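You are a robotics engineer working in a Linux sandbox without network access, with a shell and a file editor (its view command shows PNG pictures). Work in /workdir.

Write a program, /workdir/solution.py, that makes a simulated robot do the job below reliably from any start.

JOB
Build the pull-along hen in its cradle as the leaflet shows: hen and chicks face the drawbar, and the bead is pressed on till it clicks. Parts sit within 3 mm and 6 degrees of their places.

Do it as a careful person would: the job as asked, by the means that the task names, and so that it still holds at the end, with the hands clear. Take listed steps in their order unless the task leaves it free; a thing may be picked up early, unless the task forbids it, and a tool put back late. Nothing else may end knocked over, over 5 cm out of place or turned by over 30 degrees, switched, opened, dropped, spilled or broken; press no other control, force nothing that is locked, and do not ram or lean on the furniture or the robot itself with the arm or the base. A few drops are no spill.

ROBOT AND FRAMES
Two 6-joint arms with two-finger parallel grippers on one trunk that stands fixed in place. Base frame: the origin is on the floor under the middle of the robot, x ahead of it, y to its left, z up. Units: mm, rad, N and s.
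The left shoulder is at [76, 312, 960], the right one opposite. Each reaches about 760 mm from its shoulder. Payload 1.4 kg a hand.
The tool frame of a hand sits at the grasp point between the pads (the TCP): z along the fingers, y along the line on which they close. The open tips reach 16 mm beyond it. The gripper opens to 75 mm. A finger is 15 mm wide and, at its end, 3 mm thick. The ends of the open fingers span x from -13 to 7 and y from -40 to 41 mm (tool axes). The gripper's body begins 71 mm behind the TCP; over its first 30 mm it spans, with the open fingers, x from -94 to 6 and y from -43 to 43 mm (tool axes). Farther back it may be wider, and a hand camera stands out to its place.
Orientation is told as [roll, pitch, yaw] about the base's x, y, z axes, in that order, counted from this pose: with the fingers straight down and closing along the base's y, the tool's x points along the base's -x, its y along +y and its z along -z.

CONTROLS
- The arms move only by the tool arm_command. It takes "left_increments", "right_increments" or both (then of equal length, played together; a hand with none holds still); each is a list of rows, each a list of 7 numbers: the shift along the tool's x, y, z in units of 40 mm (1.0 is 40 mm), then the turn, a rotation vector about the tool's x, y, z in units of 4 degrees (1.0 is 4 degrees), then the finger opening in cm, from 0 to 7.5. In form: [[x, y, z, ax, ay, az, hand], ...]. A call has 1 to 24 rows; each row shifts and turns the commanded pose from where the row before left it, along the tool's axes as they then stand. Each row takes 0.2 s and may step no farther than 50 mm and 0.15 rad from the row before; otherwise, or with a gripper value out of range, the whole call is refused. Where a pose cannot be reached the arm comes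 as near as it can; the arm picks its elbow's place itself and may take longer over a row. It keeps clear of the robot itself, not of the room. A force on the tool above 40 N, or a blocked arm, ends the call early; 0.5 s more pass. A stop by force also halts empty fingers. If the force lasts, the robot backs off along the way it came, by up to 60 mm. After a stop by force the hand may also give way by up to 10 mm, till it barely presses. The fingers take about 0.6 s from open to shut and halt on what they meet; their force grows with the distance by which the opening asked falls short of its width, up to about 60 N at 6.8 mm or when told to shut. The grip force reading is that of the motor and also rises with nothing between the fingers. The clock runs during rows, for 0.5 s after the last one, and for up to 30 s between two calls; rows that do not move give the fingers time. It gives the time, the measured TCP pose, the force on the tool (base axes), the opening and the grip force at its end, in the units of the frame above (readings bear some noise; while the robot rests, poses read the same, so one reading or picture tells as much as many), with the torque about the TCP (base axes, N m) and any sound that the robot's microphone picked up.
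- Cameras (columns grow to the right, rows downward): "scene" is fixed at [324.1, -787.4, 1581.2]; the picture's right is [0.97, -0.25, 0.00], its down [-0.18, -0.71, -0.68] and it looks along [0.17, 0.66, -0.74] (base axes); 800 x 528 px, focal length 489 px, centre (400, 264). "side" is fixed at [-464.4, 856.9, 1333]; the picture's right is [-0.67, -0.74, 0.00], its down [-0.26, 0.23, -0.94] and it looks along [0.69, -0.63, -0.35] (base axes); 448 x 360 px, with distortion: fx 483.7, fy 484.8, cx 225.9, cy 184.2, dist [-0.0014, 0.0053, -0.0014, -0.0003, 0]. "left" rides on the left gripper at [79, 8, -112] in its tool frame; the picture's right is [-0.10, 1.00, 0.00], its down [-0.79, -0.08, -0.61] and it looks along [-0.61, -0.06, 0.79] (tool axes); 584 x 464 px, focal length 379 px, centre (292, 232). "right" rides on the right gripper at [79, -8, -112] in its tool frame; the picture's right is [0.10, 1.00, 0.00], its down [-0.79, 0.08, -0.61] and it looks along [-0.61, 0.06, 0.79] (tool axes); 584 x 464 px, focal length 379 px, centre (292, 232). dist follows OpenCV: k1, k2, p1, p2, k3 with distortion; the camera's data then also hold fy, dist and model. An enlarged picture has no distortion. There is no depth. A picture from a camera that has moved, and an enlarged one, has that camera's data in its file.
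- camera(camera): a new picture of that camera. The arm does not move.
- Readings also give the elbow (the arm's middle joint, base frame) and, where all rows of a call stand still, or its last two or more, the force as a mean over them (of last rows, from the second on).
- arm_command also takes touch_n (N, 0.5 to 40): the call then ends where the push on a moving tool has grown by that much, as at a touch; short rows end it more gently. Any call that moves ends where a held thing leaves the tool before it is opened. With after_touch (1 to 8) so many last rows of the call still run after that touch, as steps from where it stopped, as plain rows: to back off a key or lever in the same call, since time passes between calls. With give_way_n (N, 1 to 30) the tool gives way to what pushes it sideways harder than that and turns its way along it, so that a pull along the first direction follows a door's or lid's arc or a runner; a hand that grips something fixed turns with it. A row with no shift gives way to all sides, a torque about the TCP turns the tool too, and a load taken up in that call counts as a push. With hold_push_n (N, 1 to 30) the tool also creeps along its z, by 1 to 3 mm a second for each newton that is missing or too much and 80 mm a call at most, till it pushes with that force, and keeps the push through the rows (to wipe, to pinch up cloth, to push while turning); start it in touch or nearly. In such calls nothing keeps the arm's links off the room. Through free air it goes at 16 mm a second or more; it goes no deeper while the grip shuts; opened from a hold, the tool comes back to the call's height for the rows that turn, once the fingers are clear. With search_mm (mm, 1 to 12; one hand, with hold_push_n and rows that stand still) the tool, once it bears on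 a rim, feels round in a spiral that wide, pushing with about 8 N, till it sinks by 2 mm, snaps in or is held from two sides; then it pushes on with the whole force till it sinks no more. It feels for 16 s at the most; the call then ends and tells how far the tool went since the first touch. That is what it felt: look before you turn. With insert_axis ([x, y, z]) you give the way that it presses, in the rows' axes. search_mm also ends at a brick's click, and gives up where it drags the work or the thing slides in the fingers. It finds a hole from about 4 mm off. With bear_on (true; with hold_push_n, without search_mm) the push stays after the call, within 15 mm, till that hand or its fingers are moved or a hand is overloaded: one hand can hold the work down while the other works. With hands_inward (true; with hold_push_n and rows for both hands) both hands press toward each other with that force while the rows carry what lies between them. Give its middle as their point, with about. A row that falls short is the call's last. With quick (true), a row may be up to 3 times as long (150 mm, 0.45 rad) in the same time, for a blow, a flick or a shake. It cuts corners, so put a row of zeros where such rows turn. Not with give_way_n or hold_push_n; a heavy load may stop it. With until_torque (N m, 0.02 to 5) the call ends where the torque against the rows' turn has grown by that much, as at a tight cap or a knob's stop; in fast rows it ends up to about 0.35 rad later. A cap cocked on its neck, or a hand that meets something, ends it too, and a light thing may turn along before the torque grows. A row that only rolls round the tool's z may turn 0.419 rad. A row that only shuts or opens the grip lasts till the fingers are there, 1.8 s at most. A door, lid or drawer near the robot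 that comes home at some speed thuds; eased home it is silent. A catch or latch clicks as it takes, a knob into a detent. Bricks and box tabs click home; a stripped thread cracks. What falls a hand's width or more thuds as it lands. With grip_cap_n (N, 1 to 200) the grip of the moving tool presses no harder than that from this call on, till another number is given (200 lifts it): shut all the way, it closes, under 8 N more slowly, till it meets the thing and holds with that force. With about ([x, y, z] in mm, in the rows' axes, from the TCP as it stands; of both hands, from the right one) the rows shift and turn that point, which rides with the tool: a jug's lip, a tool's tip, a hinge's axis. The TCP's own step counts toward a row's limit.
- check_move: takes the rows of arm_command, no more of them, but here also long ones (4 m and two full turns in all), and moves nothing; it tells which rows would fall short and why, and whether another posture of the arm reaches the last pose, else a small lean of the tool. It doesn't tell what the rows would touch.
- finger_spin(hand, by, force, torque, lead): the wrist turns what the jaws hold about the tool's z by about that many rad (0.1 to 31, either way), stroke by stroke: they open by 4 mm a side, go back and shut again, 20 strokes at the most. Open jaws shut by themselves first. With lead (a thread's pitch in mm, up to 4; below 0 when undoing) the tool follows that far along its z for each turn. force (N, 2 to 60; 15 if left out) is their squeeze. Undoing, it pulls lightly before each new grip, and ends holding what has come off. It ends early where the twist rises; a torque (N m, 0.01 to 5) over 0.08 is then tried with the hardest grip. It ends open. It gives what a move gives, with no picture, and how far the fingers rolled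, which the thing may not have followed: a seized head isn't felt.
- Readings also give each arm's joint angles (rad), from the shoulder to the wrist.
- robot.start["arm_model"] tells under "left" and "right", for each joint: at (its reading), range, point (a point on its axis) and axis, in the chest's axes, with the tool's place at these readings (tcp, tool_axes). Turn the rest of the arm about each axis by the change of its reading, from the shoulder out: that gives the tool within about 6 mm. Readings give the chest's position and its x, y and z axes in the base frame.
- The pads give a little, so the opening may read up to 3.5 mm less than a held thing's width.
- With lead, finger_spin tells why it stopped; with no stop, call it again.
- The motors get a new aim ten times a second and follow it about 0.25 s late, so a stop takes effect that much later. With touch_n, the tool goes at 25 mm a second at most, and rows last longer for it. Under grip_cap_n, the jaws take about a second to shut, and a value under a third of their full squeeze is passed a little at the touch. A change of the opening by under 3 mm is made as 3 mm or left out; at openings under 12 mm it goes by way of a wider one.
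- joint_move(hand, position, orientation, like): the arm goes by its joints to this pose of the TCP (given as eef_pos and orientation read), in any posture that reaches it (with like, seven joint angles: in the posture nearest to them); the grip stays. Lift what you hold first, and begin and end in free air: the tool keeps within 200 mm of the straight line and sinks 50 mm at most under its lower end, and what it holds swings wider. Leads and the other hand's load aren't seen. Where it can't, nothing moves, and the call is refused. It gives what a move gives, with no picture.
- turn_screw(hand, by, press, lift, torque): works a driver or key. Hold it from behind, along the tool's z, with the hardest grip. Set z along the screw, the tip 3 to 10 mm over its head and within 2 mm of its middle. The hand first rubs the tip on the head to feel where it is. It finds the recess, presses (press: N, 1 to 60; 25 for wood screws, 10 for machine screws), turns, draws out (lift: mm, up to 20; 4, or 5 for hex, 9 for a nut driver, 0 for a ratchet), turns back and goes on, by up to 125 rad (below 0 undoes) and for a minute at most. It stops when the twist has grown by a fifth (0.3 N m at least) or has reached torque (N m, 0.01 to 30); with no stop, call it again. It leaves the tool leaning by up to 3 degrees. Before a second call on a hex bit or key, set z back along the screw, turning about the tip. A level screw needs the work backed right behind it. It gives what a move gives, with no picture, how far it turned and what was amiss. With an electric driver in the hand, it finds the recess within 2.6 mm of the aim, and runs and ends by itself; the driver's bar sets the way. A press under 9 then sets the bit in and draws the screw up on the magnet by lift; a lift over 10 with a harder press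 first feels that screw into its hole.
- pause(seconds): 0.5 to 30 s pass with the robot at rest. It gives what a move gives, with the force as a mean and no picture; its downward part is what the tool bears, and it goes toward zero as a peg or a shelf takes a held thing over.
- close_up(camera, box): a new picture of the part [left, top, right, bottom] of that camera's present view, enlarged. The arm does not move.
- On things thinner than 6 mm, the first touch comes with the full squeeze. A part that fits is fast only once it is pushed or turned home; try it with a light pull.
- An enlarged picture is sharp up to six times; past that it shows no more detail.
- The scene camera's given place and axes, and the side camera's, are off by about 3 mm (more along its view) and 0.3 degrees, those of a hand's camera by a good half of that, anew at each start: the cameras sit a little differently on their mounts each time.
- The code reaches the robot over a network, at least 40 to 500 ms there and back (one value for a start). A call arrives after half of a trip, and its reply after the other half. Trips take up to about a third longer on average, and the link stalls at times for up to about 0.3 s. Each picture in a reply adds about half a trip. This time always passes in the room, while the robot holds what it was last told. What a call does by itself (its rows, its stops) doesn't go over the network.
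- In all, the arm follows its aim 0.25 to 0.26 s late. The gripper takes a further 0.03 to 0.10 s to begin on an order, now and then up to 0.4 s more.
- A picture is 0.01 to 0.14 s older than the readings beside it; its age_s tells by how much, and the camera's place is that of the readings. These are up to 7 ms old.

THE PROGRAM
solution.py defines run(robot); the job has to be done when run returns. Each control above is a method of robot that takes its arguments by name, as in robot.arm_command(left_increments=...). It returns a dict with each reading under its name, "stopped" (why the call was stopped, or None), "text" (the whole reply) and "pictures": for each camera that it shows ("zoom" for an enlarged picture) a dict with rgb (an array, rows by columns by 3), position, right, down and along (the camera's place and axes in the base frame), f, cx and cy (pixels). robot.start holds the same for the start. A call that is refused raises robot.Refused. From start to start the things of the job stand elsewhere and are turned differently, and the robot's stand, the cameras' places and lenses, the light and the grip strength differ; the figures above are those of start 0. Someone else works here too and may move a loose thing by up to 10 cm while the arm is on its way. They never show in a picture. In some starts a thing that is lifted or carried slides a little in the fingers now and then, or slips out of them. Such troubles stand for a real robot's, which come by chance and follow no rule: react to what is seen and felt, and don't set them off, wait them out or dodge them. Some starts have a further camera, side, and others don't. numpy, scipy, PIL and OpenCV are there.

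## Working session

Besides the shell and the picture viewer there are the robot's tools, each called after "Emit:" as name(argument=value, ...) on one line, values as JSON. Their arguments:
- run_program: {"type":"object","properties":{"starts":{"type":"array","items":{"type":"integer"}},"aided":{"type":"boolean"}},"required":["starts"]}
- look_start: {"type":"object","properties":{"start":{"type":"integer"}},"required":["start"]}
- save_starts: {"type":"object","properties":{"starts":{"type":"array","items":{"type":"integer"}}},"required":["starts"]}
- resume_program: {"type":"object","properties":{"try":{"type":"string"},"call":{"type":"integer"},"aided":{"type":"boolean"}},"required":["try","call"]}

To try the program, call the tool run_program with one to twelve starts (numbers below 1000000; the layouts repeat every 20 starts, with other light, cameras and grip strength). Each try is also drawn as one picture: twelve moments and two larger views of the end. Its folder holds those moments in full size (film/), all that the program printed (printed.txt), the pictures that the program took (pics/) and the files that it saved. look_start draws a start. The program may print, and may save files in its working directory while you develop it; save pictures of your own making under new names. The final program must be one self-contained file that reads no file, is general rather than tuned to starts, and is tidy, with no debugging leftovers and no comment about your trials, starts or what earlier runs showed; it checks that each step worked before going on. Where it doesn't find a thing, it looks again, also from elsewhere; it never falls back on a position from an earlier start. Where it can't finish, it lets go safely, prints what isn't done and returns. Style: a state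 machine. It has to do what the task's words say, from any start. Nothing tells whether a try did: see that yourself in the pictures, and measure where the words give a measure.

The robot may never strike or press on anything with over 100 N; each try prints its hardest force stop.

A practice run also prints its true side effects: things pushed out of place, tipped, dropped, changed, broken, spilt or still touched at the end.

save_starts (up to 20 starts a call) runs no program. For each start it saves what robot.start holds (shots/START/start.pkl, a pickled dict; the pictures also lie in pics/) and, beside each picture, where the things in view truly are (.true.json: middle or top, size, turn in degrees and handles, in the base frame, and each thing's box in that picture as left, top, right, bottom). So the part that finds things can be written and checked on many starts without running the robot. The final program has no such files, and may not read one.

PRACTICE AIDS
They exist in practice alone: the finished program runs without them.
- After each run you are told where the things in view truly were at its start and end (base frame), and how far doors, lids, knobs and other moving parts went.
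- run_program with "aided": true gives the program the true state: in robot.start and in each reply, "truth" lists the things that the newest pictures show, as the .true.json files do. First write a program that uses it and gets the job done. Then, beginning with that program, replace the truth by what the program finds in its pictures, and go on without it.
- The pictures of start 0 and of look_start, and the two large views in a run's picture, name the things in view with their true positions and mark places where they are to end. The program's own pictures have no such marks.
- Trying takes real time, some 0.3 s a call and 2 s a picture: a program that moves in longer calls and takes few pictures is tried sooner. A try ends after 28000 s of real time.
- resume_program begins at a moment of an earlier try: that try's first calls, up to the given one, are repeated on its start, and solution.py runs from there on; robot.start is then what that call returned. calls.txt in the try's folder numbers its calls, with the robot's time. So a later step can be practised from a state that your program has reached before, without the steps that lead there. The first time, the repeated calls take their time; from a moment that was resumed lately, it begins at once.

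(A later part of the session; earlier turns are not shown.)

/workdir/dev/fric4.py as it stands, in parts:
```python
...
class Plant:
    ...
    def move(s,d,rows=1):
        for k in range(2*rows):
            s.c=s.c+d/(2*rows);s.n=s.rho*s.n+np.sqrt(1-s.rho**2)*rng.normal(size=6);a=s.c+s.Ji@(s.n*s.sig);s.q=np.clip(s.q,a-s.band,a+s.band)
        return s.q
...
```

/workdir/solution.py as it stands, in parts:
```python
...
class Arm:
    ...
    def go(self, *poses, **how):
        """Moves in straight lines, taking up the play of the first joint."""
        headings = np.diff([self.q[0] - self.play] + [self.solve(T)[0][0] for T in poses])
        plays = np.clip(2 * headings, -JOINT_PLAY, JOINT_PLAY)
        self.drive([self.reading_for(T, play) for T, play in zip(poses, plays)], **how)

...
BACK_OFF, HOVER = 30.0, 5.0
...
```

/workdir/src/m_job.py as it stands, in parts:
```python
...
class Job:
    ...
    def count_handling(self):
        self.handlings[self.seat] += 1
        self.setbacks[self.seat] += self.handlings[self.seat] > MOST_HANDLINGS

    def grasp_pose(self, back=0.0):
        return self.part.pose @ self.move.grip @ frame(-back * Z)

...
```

```bash
cd /workdir && grep -n "handled\|def grasp\|class Missing\|Missing(" src/*.py && sed -n 150,420p src/m_job.py
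```

```text
src/h_cell.py:27:        self.found, self.handled, self.fallen, self.play = True, False, False, sigma
src/j_route.py:124:        thing.found = thing.handled = thing.parent is not None
src/l_search.py:15:class Missing(Setback):
src/m_job.py:87:            raise Missing(self.part)
src/m_job.py:266:    def grasp_pose(self, back=0.0):
src/m_job.py:274:            raise Missing(nodes[seen.index(False)])
src/m_job.py:294:    def grasp(self):
src/m_job.py:297:        giver, part.handled = part.holder, True
src/m_job.py:339:            raise Missing(part)
src/m_job.py:562:            raise Missing(self.part)
src/m_job.py:712:        thing.found, thing.fallen = False, thing.handled
    SEARCH = auto()
    PUT_DOWN = auto()
    FINISH = auto()
    DONE = auto()


class Verdict(Enum):
    GOOD = auto()
    AMISS = auto()
    GONE = auto()


PRESSED_BY = {"pin": State.TAMP, "wing": State.SQUEEZE}
LOCKED_BY = {"wheel": "pin", "bar": "bead"}


class Job:
    """The state machine: each state is a method of the same name, which gives the next state."""

    def __init__(self, robot):
        self.cell = Cell(robot)
        self.seats = unpack(self.cell)
        self.setbacks, self.handlings, self.inspections = Counter(), Counter(), 0
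        self.doubted, self.dragged = set(), set()
        self.seat = self.part = self.move = self.fitting = self.attempt = None
        self.suspect = self.vouched = None

    def run(self, state=State.SURVEY):
        while state is not State.DONE:
            try:
                state = getattr(self, state.name.lower())()
            except (Setback, self.cell.robot.Refused, ArithmeticError, LookupError, ValueError) as trouble:
                print(f"{state.name}: {trouble}")
                self.setbacks[self.seat] += 1
                self.suspect = getattr(trouble, "thing", self.suspect)
                if self.attempt:
                    self.attempt[0].mishaps += [self.attempt[1]] * (4 if isinstance(trouble, Impasse) else 1)
                state = State.RECOVER if self.setbacks[self.seat] < MOST_SETBACKS + 4 else State.DONE
        left = [seat.name for seat in self.seats if not seat.done]
        print("Not done: " + ", ".join(left) if left else "The hen is built.")

    @property
    def held(self):
        return next((thing for thing in self.cell.things if thing.holder), None)

    def survey(self):
        """Finds the things, and learns the errors of both arms from them."""
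        cell = self.cell
        roots = [thing for thing in cell.things if thing.parent is None]
        for shot in itertools.chain([cell.snap("scene")], overviews(cell)):
            if shot[0].parent:
                take_bearings(cell, shot)
            for thing in (thing for thing in roots if not thing.found):
                if thing.kind in FIXTURES or shot[0].parent:
                    find(cell, shot, thing)
                elif cell.dim:
                    thing.hints = guesses(cell, shot, thing)
        return State.CHOOSE

    def best_move(self, parts, clearances=TIGHT):
        """The part that is easiest to bring to the seat, and what to do with it first."""
        relays = [seat.perch for seat in self.seats
                  if seat.kind == self.seat.kind and seat.kind in PERCHES and not (seat.part or seat.perch.part)]
        for least in clearances:
            best, chosen = Move(), None
            for part in parts:
                move = Routes(self.cell, part, least).first_move(self.seat, relays, best.cost)
                if move.cost < best.cost:
                    best, chosen = move, part
            if chosen:
                return chosen, best
        return None, None

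    def choose(self):
        """Takes up the leaflet's next seat."""
        seat = next((seat for seat in self.seats if not seat.done), None)
        if seat is not self.seat:
            for arm in self.cell.arms.values():
                arm.mishaps.clear()
        self.seat, self.fitting, self.attempt = seat, None, None
        if self.setbacks[seat] >= MOST_SETBACKS:
            return State.FINISH
        if seat is None:
            return State.INSPECT
        self.suspect = next((thing for thing in self.cell.things if not thing.found), None)
        if self.suspect:
            return State.SEARCH
        if seat in self.doubted:
            self.doubted.remove(seat)
            self.part = seat.part
            return State.CHECK
        if seat.part and (seat.kind == "pin" or seat.kind == "wing" and self.setbacks[seat] % 4 < 3):
            self.part = seat.part
            return PRESSED_BY[seat.kind]
        if seat.part and seat.kind == "bar" and self.locked(seat):
            return State.STRAIGHTEN
        spare = [thing for thing in self.cell.things
                 if thing.kind == seat.kind and not (thing.seat and thing.seat in self.seats)]
        begun = [thing for thing in spare if not thing.seat or thing.seat.whole in self.seats]
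        parts = [seat.part] if seat.part else begun or spare
        tray, fallen = parts[0].parent, parts[0].fallen and not parts[0].seat
        self.cell.depth = max(LEAFLET_FRONT, fallen * (place(parts[0].pose, parts[0].shape.points)[:, 0].max() + 12))
        self.part, self.move = self.best_move(parts, ROOMY if fallen and self.setbacks[seat] % 2 == 0 else TIGHT)
        if self.part is None and fallen:
            self.part = parts[0]
            return State.SLIDE
        if self.part is None and tray and tray.kind in TRAY_LAYOUT and tray not in self.dragged:
            self.part, self.move = dragging_move(self.cell, parts[0])
        if self.part is None:
            raise Setback(f"there is no way to bring the {seat.name}")
        return State.REACH

    def count_handling(self):
        self.handlings[self.seat] += 1
        self.setbacks[self.seat] += self.handlings[self.seat] > MOST_HANDLINGS

    def grasp_pose(self, back=0.0):
        return self.part.pose @ self.move.grip @ frame(-back * Z)

    def sight(self):
        """Looks at the part that is about to be taken. One that a search has just vouched for may show badly."""
        arm, nodes = self.move.arm, stack(self.part)
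        seen = self.cell.look([arm.side] + [arm.other.side] * bool(self.part.holder), nodes)
        if seen[-1] is False and nodes[seen.index(False)] is not self.vouched:
            raise Missing(nodes[seen.index(False)])

    def reach(self):
        """Brings the open hand before the part, wherever that is."""
        cell, part, arm = self.cell, self.part, self.move.arm
        if part.holder:
            travel(cell, part.holder, self.move.meeting)
        self.attempt = arm, self.grasp_pose()
        set_opening(cell, arm, self.move.width + TAKING_PLAY)
        travel(cell, arm, self.grasp_pose(BACK_OFF), short=45)
        expected = part.pose
        self.sight()
        if apart(expected, part.pose)[0] > 12 and not part.holder:
            return State.CHOOSE
        travel(cell, arm, self.grasp_pose(BACK_OFF))
        side = part.seat and -part.seat.hold
        if side and not hold_down(cell, arm.other, side, [self.grasp_pose(), arm.pose]):
            raise Impasse("there is no room to hold the chassis down")
        return State.GRASP

    def grasp(self):
        """Closes on the part, frees it from its place or the other hand, and sees how it is held."""
        cell, part, arm = self.cell, self.part, self.move.arm
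        giver, part.handled = part.holder, True
        self.count_handling()
        for _ in range(3):
            arm.settle(self.grasp_pose(BACK_OFF - 8), (3, 2, 4))
            self.sight()
            if apart(arm.pose, self.grasp_pose(BACK_OFF - 8))[0] < 7:
                break
        arm.escape = -BACK_OFF * self.grasp_pose()[:3, 2]
        arm.go(self.grasp_pose(12), pace=6)
        arm.go(self.grasp_pose(3), pace=5)
        arm.settle(self.grasp_pose(), ON_GRIP)
        arm.shut(GRIP_FORCE)
        self.vouched = None
        if self.misheld:
            raise Setback(f"the {part.kind} is not held as planned")
        if self.move.drag is not None:
            return State.DRAG
        arm.escape = None if giver else way_out(part.seat, part.pose)
        seat, pose, taken = part.seat, part.pose, arm.pose
        part.jostle()
        part.unseat()
        part.put(arm, inv(self.move.grip), spread(1, 3))
        if seat is self.seat and not seat.hold and seat.entered(pose) and self.setbacks[seat] % 3:
            likeness = nearest_likeness(part.kind, inv(seat.pose) @ pose)
            self.fitting = Fitting(cell, part, Move(arm=arm, seat=seat, pose=likeness))
            self.fitting.watch()
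            self.fitting.advance(0.0, FORCES[0])
            return State.PUSH
        if giver:
            giver.escape = -BACK_OFF * giver.pose[:3, 2]
            giver.spread_to(giver.gap + PAD_GIVE + LEAVING_PLAY)
        arm.get_clear()
        arm.other.get_clear()
        shots = [cell.snap(holder.side) for holder in (arm, giver) if holder]
        if seat and arm.gap > 3 and self.jammed(seat, shots[0]):
            arm.go(taken, pace=4, pressing=True)
            arm.escape = -BACK_OFF * taken[:3, 2]
            seat.receive(part, SHIFTED)
            raise Setback(f"the {part.kind} has jammed in its place")
        if seat:
            cell.measure(shots, seat.host)
        if cell.measure(shots, part) is False:
            raise Missing(part)
        return State.EXAMINE if part.fallen and not (giver or seat) else State.ROUTE

    def examine(self):
        """Sees afresh how the part lies in the hand."""
        part = self.held
        arm, finding = part.holder, study(self.cell, part, [part.pose])
        if finding and finding.sureness > LIKELY:
            part.put(arm, inv(arm.pose) @ finding.pose, spread(1.5, 3))
            self.cell.look([arm.side, arm.other.side], [part], finding.pivot[:3, 3], part.shape.radius + 30)
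        return State.ROUTE

    @property
    def misheld(self):
        return abs(self.move.arm.gap + PAD_GIVE - self.move.width) > 2.5

    def jammed(self, seat, shot):
        """Whether a picture shows that a host has come along with the part that was drawn from it."""
        host, base, along, raised = seat.host, seat.host.base, np.abs(seat.local_out), []
        staying = self.cell.fit(shot, host, spread(3 - 3 * along, 1.5 * along) + STILL)
        for way in (8, 16):
            host.base = base @ frame(way * seat.local_out)
            raised.append(self.cell.fit(shot, host, spread(4 + 4 * along, 4)))
        host.base, coming = base, max(raised, key=lambda fit: fit.support)
        come = (coming.pose @ seat.local - seat.pose)[:3, 3] @ seat.out
        return come > 5 and coming.support > max(PLAIN, staying.support + 0.12)

    def drag(self):
        """Moves a tray a little by the part in the fingers."""
        arm, tray = self.move.arm, self.part.parent
        self.dragged.add(tray)
        start = arm.pose
        for share in np.linspace(0.1, 1, 10):
            arm.go(between(start, self.move.drag @ start, share), pace=5)
        arm.pressing = True
        arm.relax()
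        done, at = arm.pose @ inv(start), self.part.pose[:3, 3]
        level = frame(place(done, at) * [1, 1, 0], turn(Z, yaw_of(done))) @ frame(at * [-1, -1, 0])
        tray.put(None, level @ tray.pose, on_table(4, 2))
        arm.spread_to(arm.gap + PAD_GIVE + TAKING_PLAY)
        arm.escape = -BACK_OFF * arm.pose[:3, 2]
        arm.get_clear()
        self.sight()
        return State.CHOOSE

    def slide(self):
        """Pushes a fallen part that cannot be gripped to a better place."""
        cell, part = self.cell, self.part
        self.count_handling()
        arm, pose, stroke, shift = best_slide(cell, part)
        self.move, self.attempt, planned = Move(arm=arm), (arm, pose), part.pose
        park(cell, arm.other)
        set_opening(cell, arm, PUSHING_GAP)
        travel(cell, arm, shifted(pose, 28 * Z))
        self.sight()
        arm.escape, self.suspect = 30 * Z - 6 * unit(stroke), part
        pose = shifted(pose, (place(part.pose, part.shape.middle) - place(planned, part.shape.middle)) * [1, 1, 0])
        arm.settle(shifted(pose, 8 * Z), (2, 2, 2), fingertip(pose), np.eye(3))
        arm.settle(pose, (2, 2, 1), fingertip(pose), np.eye(3))
        part.put(None, shifted(part.pose, shift), STILL)
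        arm.go(shifted(pose, stroke), pace=6)
        arm.get_clear()
        return State.SEARCH

    def route(self):
        """Chooses the next move by how the part lies in the hand."""
        self.held.holder.other.get_clear()
        self.part, self.move = self.best_move([self.held])
        if self.part is None or self.setbacks[self.seat] >= MOST_SETBACKS:
            self.setbacks[self.seat] += 1
            return State.PUT_DOWN
        return State.APPROACH if self.move.grip is None else State.REACH

    def approach(self):
        """Brings the part before its seat, with the other hand's camera watching."""
        cell, arm = self.cell, self.move.arm
        fitting = self.fitting = Fitting(cell, self.part, self.move)
        self.attempt = arm, fitting.aim(fitting.stop)
        travel(cell, arm, fitting.aim(fitting.hover), short=20)
        own = unit(cell.cameras[arm.side].pose[:3, 3] - fitting.mouth)
        fitting.observed = post_observer(cell, arm.other, fitting.mouth, [self.part, fitting.seat.host],
                                         [own, fitting.seat.out + 0.5 * own],
```

```bash
cd /workdir && sed -n 60,175p src/i_find.py && cat src/l_search.py | sed -n 85,140p
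```

```text
            self.layers[paint, level] = cv2.warpPerspective(
                self.maps[paint], lens @ plane, tuple(self.size[::-1] + 2 * self.margin),
                flags=cv2.INTER_LINEAR | cv2.WARP_INVERSE_MAP, borderValue=UNSEEN)
        return self.layers[paint, level]

    def scores(self, points, paints, weights):
        """How well a stencil matches at each place of the region."""
        total = np.zeros(self.size, np.float32)
        for (i, j, level), paint, weight in zip(np.round(points / RASTER).astype(int), paints, weights):
            i, j = i + self.margin, j + self.margin
            cv2.scaleAdd(self.layer(paint, level)[i:i + self.size[0], j:j + self.size[1]], weight, total, total)
        return total


def vacant(cell, chart):
    """Which places of a chart are clear of the fixtures and the leaflet."""
    spots = chart.corner + RASTER * np.indices(chart.size).reshape(2, -1).T
    balls = np.c_[spots, np.tile([TABLE + 2, 1], (len(spots), 1))]
    free = room_in_cell(balls, LEAFLET_FRONT) > 0
    for fixture in (thing for thing in cell.things if thing.kind in FIXTURES and thing.known):
        local, outline = place(inv(fixture.pose), balls[:, :3])[:, :2], fixture.shape.points[:, :2]
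        free &= np.any((local < outline.min(0) - 8) | (local > outline.max(0) + 8), 1)
    return free.reshape(chart.size)


def guesses(cell, shot, thing, count=4):
    """The likeliest few poses of a thing that stands on the table, turned and shifted."""
    rest = frame((CHASSIS_TOP if thing.kind == "cradle" else TABLE) * Z)
    points, paints, weights = stencil(cell, thing, rest)
    reach = np.linalg.norm(points[:, :2], axis=1).max()
    chart, peaks = Chart(cell, shot, reach), []
    free = vacant(cell, chart) | (thing.kind in FIXTURES)
    for yaw in np.linspace(0, 360, int(np.clip(reach / 2, 18, 72)), endpoint=False):
        far_end = np.round(2 * (turn(Z, yaw) @ thing.shape.middle)[:2] / RASTER).astype(int)
        scores = (free & np.roll(free, -far_end, (0, 1))) * chart.scores(points @ turn(Z, yaw).T, paints, weights)
        for _ in range(2):
            i, j = np.unravel_index(scores.argmax(), scores.shape)
            peaks.append((scores[i, j], frame([*(chart.corner + RASTER * np.array([i, j])), 0], turn(Z, yaw)) @ rest))
            scores[max(i - 12, 0):i + 13, max(j - 12, 0):j + 13] = 0
    chosen = []
    for score, pose in sorted(peaks, key=lambda peak: -peak[0]):
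        if score < max(0.3, 0.75 * max(peak[0] for peak in peaks)) or len(chosen) == count:
            break
        gaps = [apart(other @ nearest_likeness(thing.kind, inv(other) @ pose), pose) for other in chosen]
        if all(mm > 20 or degrees > 35 for mm, degrees in gaps):
            chosen.append(pose)
    return chosen


def find(cell, shot, thing):
    """Looks all over one picture for a thing on the table, and checks each guess and hint in an enlarged one."""

    def fit_at(pose, close_up):
        thing.found = True
        thing.put(None, pose, np.zeros(6))
        fit = cell.fit(close_up, thing, spread(4, [2, 2, 5]), blind=True)
        thing.found = False
        return fit

    def merit(fit):
        least = np.interp(fit.count, *shot[1].proof, left=1)
        return (min(fit.support, fit.sureness) > least) * (fit.support + 2 * fit.detail)

    middle, before = thing.shape.middle, thing.pose
    for guess in guesses(cell, shot, thing) + [hint for hint in thing.hints if shot[0].covers(hint[:3, 3])]:
        close_up = cell.snap(shot[0].name, place(guess, middle), thing.shape.radius + 30)
        fit = fit_at(guess, close_up)
        if fit.support > 0.3:
            at = np.r_[place(fit.pose, middle)[:2], place(guess, middle)[2]]
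            fit = max((fit_at(frame(at, turn(Z, yaw_of(fit.pose) + more)) @ frame(-middle), close_up)
                       for more in (0, 180)), key=merit)
        if merit(fit):
            thing.found = True
            thing.put(None, fit.start, on_table(40, 20))
            cell.belief.learn(relative_rows(thing, shot[0], fit.start), fit.information, fit.pull, PICTURE_FLOOR)
            return True
    thing.put(None, before, on_table(3, 1))
    return False
    names = [name for name in (*cell.arms, "scene") if cell.cameras[name].covers(spot)]
    glimpses = [glimpse_of(cell, cell.snap(name, spot, 1.3 * part.shape.radius + 30), part) for name in names]
    return best_finding(part.kind, glimpses, spot, possible, hunches) if len(glimpses) > 1 else None


def search_for(cell, thing, near, seat):
    """Looks for a thing, first near a point and also in a seat, until it is found or every view has been tried."""
    poll, best = Poll(thing.shape, cell.obstacles()), None
    for point in [near] * (near is not None) + sorted(QUARTERS, key=lambda at: np.linalg.norm(at - thing.pose[:3, 3])):
        for shot in views_around(cell, point):
            if seat:
                thing.found = True
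                seat.receive(thing, IN_SLOT)
                if cell.look([shot[0].name], [thing], seat.middle, max(WINDOW, thing.shape.radius + 15))[0]:
                    return True
                thing.unseat()
                thing.found = False
            if not thing.fallen and find(cell, shot, thing):
                return True
            poll.add(glimpse_of(cell, shot, thing))
        for spot in poll.likeliest(2 * (thing.kind in PINCHES and near is not None), point):
            thing.put(None, frame(spot - thing.shape.middle), STILL)
            thing.found = True
            try:
                finding = study(cell, thing)
            finally:
                thing.found = False
            if finding and finding.sureness > (best.sureness if best else LIKELY):
                best = finding
            if best and best.sureness > CERTAIN:
                break
        if best and best.sureness > (LIKELY if cell.dim else CERTAIN):
            break
    if best:
        thing.put(None, best.pose, SHIFTED)
    thing.found = best is not None
    return thing.found
```

```bash
cd /workdir && sed -n 660,760p src/m_job.py && sed -n 1,30p src/l_search.py && cat dev/b && cat dev/mk.py
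```

```text
        """Looks over the finished toy; whatever is amiss is taken up again."""
        self.inspections += 1
        if self.inspections > 2:
            return State.FINISH
        cell = self.cell
        for side, y in (("left", 90), ("right", -90)):
            post_observer(cell, cell.arms[side], place(cell.chassis.pose, (0, y, 40)), [cell.chassis], [Z], (280, 400))
        for seat in self.seats:
            seat.part.loosen(SEATED / 2 + spread(0, 2.0 * np.abs(seat.local_out)))
            nearest = "left" if seat.middle[1] > cell.chassis.pose[1, 3] else "right"
            verdict = (self.judge(seat, [nearest]) or self.judge(seat, [cell.arms[nearest].other.side])
                       or self.judge(seat, onlookers(cell, seat.middle, [seat.part])))
            if verdict in (Verdict.AMISS, Verdict.GONE):
                seat.done = False
                self.doubted.add(seat)
        return State.CHOOSE if self.doubted else State.FINISH

    def recover(self):
        """Gets both hands clear after a setback, and finds out what they still hold."""
        cell, part, fitting = self.cell, self.held, self.fitting
        if part:
            part.holder.shut(GRIP_FORCE)
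        if part and part.holder.gap < 3:
            self.suspect = part
            part.put(None, part.pose, STILL)
            part.found, part = False, None
        if part and fitting and fitting.arm.escape is not None and fitting.short < fitting.seat.depth - 3:
            self.suspect = None
            return State.RELEASE
        for arm in sorted(cell.arms.values(), key=lambda arm: arm.pressing):
            if arm.opening == 0 and arm.gap > 3 and not (part and part.holder is arm):
                arm.spread_to(arm.gap + PAD_GIVE + TAKING_PLAY)
            arm.get_clear()
        self.fitting = None
        if self.setbacks[self.seat] >= MOST_SETBACKS:
            return State.PUT_DOWN if part else State.FINISH
        if part and self.suspect is part and self.setbacks[self.seat] % 3 == 0:
            return State.PUT_DOWN
        if part:
            suspect, self.suspect = self.suspect, None
            return State.EXAMINE if suspect is part else State.ROUTE
        return State.SEARCH if self.suspect else State.CHOOSE

    def search(self):
        """Finds a lost thing. A part may turn out to be in the seat that it came from, or was bound for."""
        cell, thing, self.suspect = self.cell, self.suspect, None
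        thing = thing.parent if thing is cell.chassis else thing
        seat, before = thing.seat, thing.pose
        near = np.minimum(place(before, thing.shape.middle), [np.inf, np.inf, CHASSIS_TOP])
        if seat:
            seat.done = False
        thing.unseat()
        thing.found, thing.fallen = False, thing.handled
        if not search_for(cell, thing, near if before[0, 3] > TRUNK_FRONT else None, seat):
            self.setbacks[self.seat] += 3
            raise Setback(f"the {thing.kind} is nowhere to be seen")
        for seat in (seat for seat in (thing.origin, self.seat) if seat and seat.kind == thing.kind):
            short, aside, degrees = seat.misfit(thing.pose)
            if short < seat.depth and aside < 4 and degrees < 12 and not (thing.seat or seat.part):
                seat.receive(thing, SHIFTED, short)
                self.doubted |= {seat} & {self.seat}
        self.vouched = thing if apart(before, thing.pose)[0] < 3 else None
        return State.CHOOSE

    def put_down(self):
        """Lays the held part on the table, to take it anew or to leave it there."""
        part = self.held
        arm = part.holder
        pose = laying_pose(self.cell, part)
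        travel(self.cell, arm, shifted(pose, 25 * Z))
        arm.go(pose, pace=5)
        arm.spread_to(arm.gap + PAD_GIVE + TAKING_PLAY)
        part.put(None, part.pose, STILL)
        part.origin, self.suspect, arm.escape = None, part, 50 * Z
        arm.get_clear()
        return State.SEARCH if self.setbacks[self.seat] < MOST_SETBACKS else State.FINISH

    def finish(self):
        for arm in self.cell.arms.values():
            park(self.cell, arm)
        return State.DONE


def run(robot):
    Job(robot).run()


# ---------------------------------------------------------------- searching

# For each hand: a point for its camera to aim at, from how far, and the hand's pitch and yaw.
OVERVIEWS = [
    ("left", (450, 200, 780), 310, 0, -30), ("left", (580, 220, 780), 290, 10, 0),
    ("left", (550, -20, 800), 300, 15, -35), ("right", (540, -470, 790), 310, 10, 0),
    ("right", (540, -470, 790), 300, 20, 50), ("right", (550, -120, 800), 300, 15, 25),
]
QUARTERS = np.array([(430, -100, 760.0), (680, -100, 760), (490, 220, 760), (530, -450, 760)])
LIKELY, CERTAIN = 0.5, 0.8


class Missing(Setback):
    """A thing is not where it was."""

    def __init__(self, thing):
        super().__init__(f"the {thing.kind} is not where it was")
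        self.thing = thing


def overviews(cell):
    """Takes the hands' cameras over the table, and gives their pictures."""
    for side, point, distance, pitch, yaw in OVERVIEWS:
        arm, mount = cell.arms[side], cell.cameras[side].local
        axes = turn(Z, yaw) @ turn(Y, -pitch) @ HAND_DOWN
        if len(cell.riding_on(arm)) == 1:
            travel(cell, arm, frame(point - axes @ place(mount, distance * Z), axes))
            yield cell.snap(side)
#!/bin/sh
cd /workdir && python3 dev/mk.py dev/base.py dev/$1.py
"python3 dev/mk.py exp.py : builds a dev solution.py; --final builds the clean one"
import sys,pickle,os,glob
os.chdir('/workdir')
R=lambda f:open(f).read()
def clean(): return ''.join(map(R,sorted(glob.glob('/workdir/src/[a-z]_*.py'))))
def text(extra=()):
    return clean()+''.join(R('/workdir/'+f) for f in['dev/rec.py','dev/devhooks.py',*extra])+'\nTRAYS='+repr(pickle.load(open('/workdir/dev/trays.pkl','rb')))+'\n'
if __name__=='__main__':
    t=clean() if sys.argv[1:]==['--final'] else text(sys.argv[1:]);compile(t,'solution.py','exec');open('solution.py','w').write(t)
```

```bash
cd /workdir && python3 - <<'E'
p='src/m_job.py';t=open(p).read()
if "giver, part.handled = part.holder, True" in t:
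    t=t.replace("""        cell, part, arm = self.cell, self.part, self.move.arm
        giver, part.handled = part.holder, True
        self.count_handling()
""","""        cell, part, arm, giver = self.cell, self.part, self.move.arm, self.part.holder
        self.count_handling()
""")
    t=t.replace("""        arm.escape = -BACK_OFF * self.grasp_pose()[:3, 2]
        arm.go(self.grasp_pose(12), pace=6)
""","""        arm.escape, part.handled = -BACK_OFF * self.grasp_pose()[:3, 2], True
        arm.go(self.grasp_pose(12), pace=6)
""")
    open(p,'w').write(t)
E
grep -n "handled" src/*.py; python3 dev/mk.py --final; wc -l solution.py; awk 'length>120' solution.py | wc -l; grep -n "open(\|pickle\|truth\|imwrite\|\.save(" solution.py; python3 -m pyflakes solution.py 2>&1 | head; python3 -c "import solution"; cp solution.py keep/solution_078.py; diff keep/solution_075.py solution.py | grep -c '^[<>]'
```

```text
src/h_cell.py:27:        self.found, self.handled, self.fallen, self.play = True, False, False, sigma
src/j_route.py:124:        thing.found = thing.handled = thing.parent is not None
src/m_job.py:303:        arm.escape, part.handled = -BACK_OFF * self.grasp_pose()[:3, 2], True
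src/m_job.py:711:        thing.found, thing.fallen = False, thing.handled
3603 solution.py
12
python3.13: No module named pyflakes
44
```

```bash
cd /workdir && awk 'length>120 {print FILENAME": "FNR": "length}' solution.py; awk 'length>120' keep/solution_075.py | wc -l; sed -n 118,128p src/j_route.py
```

```text
solution.py: 165: 121
solution.py: 367: 121
solution.py: 438: 121
solution.py: 1279: 121
solution.py: 1397: 121
solution.py: 1777: 122
solution.py: 1791: 122
solution.py: 2292: 121
solution.py: 2519: 121
solution.py: 2718: 121
solution.py: 2823: 121
solution.py: 2978: 121
12
        tray = cell.add(name, None, frame(TABLE * Z), STILL)
        for kind, at, depth in layout:
            Seat("tray", kind, tray, at, Z, depth).receive(cell.add(kind, tray, frame(), IN_SLOT), IN_SLOT)
    for kind in ("bar", "bead"):
        cell.add(kind, None, frame(TABLE * Z), STILL)
    for thing in cell.things:
        thing.found = thing.handled = thing.parent is not None
    return leaflet(cell.chassis, next(thing for thing in cell.things if thing.kind == "hen"))


# ---------------------------------------------------------------- choosing routes
```

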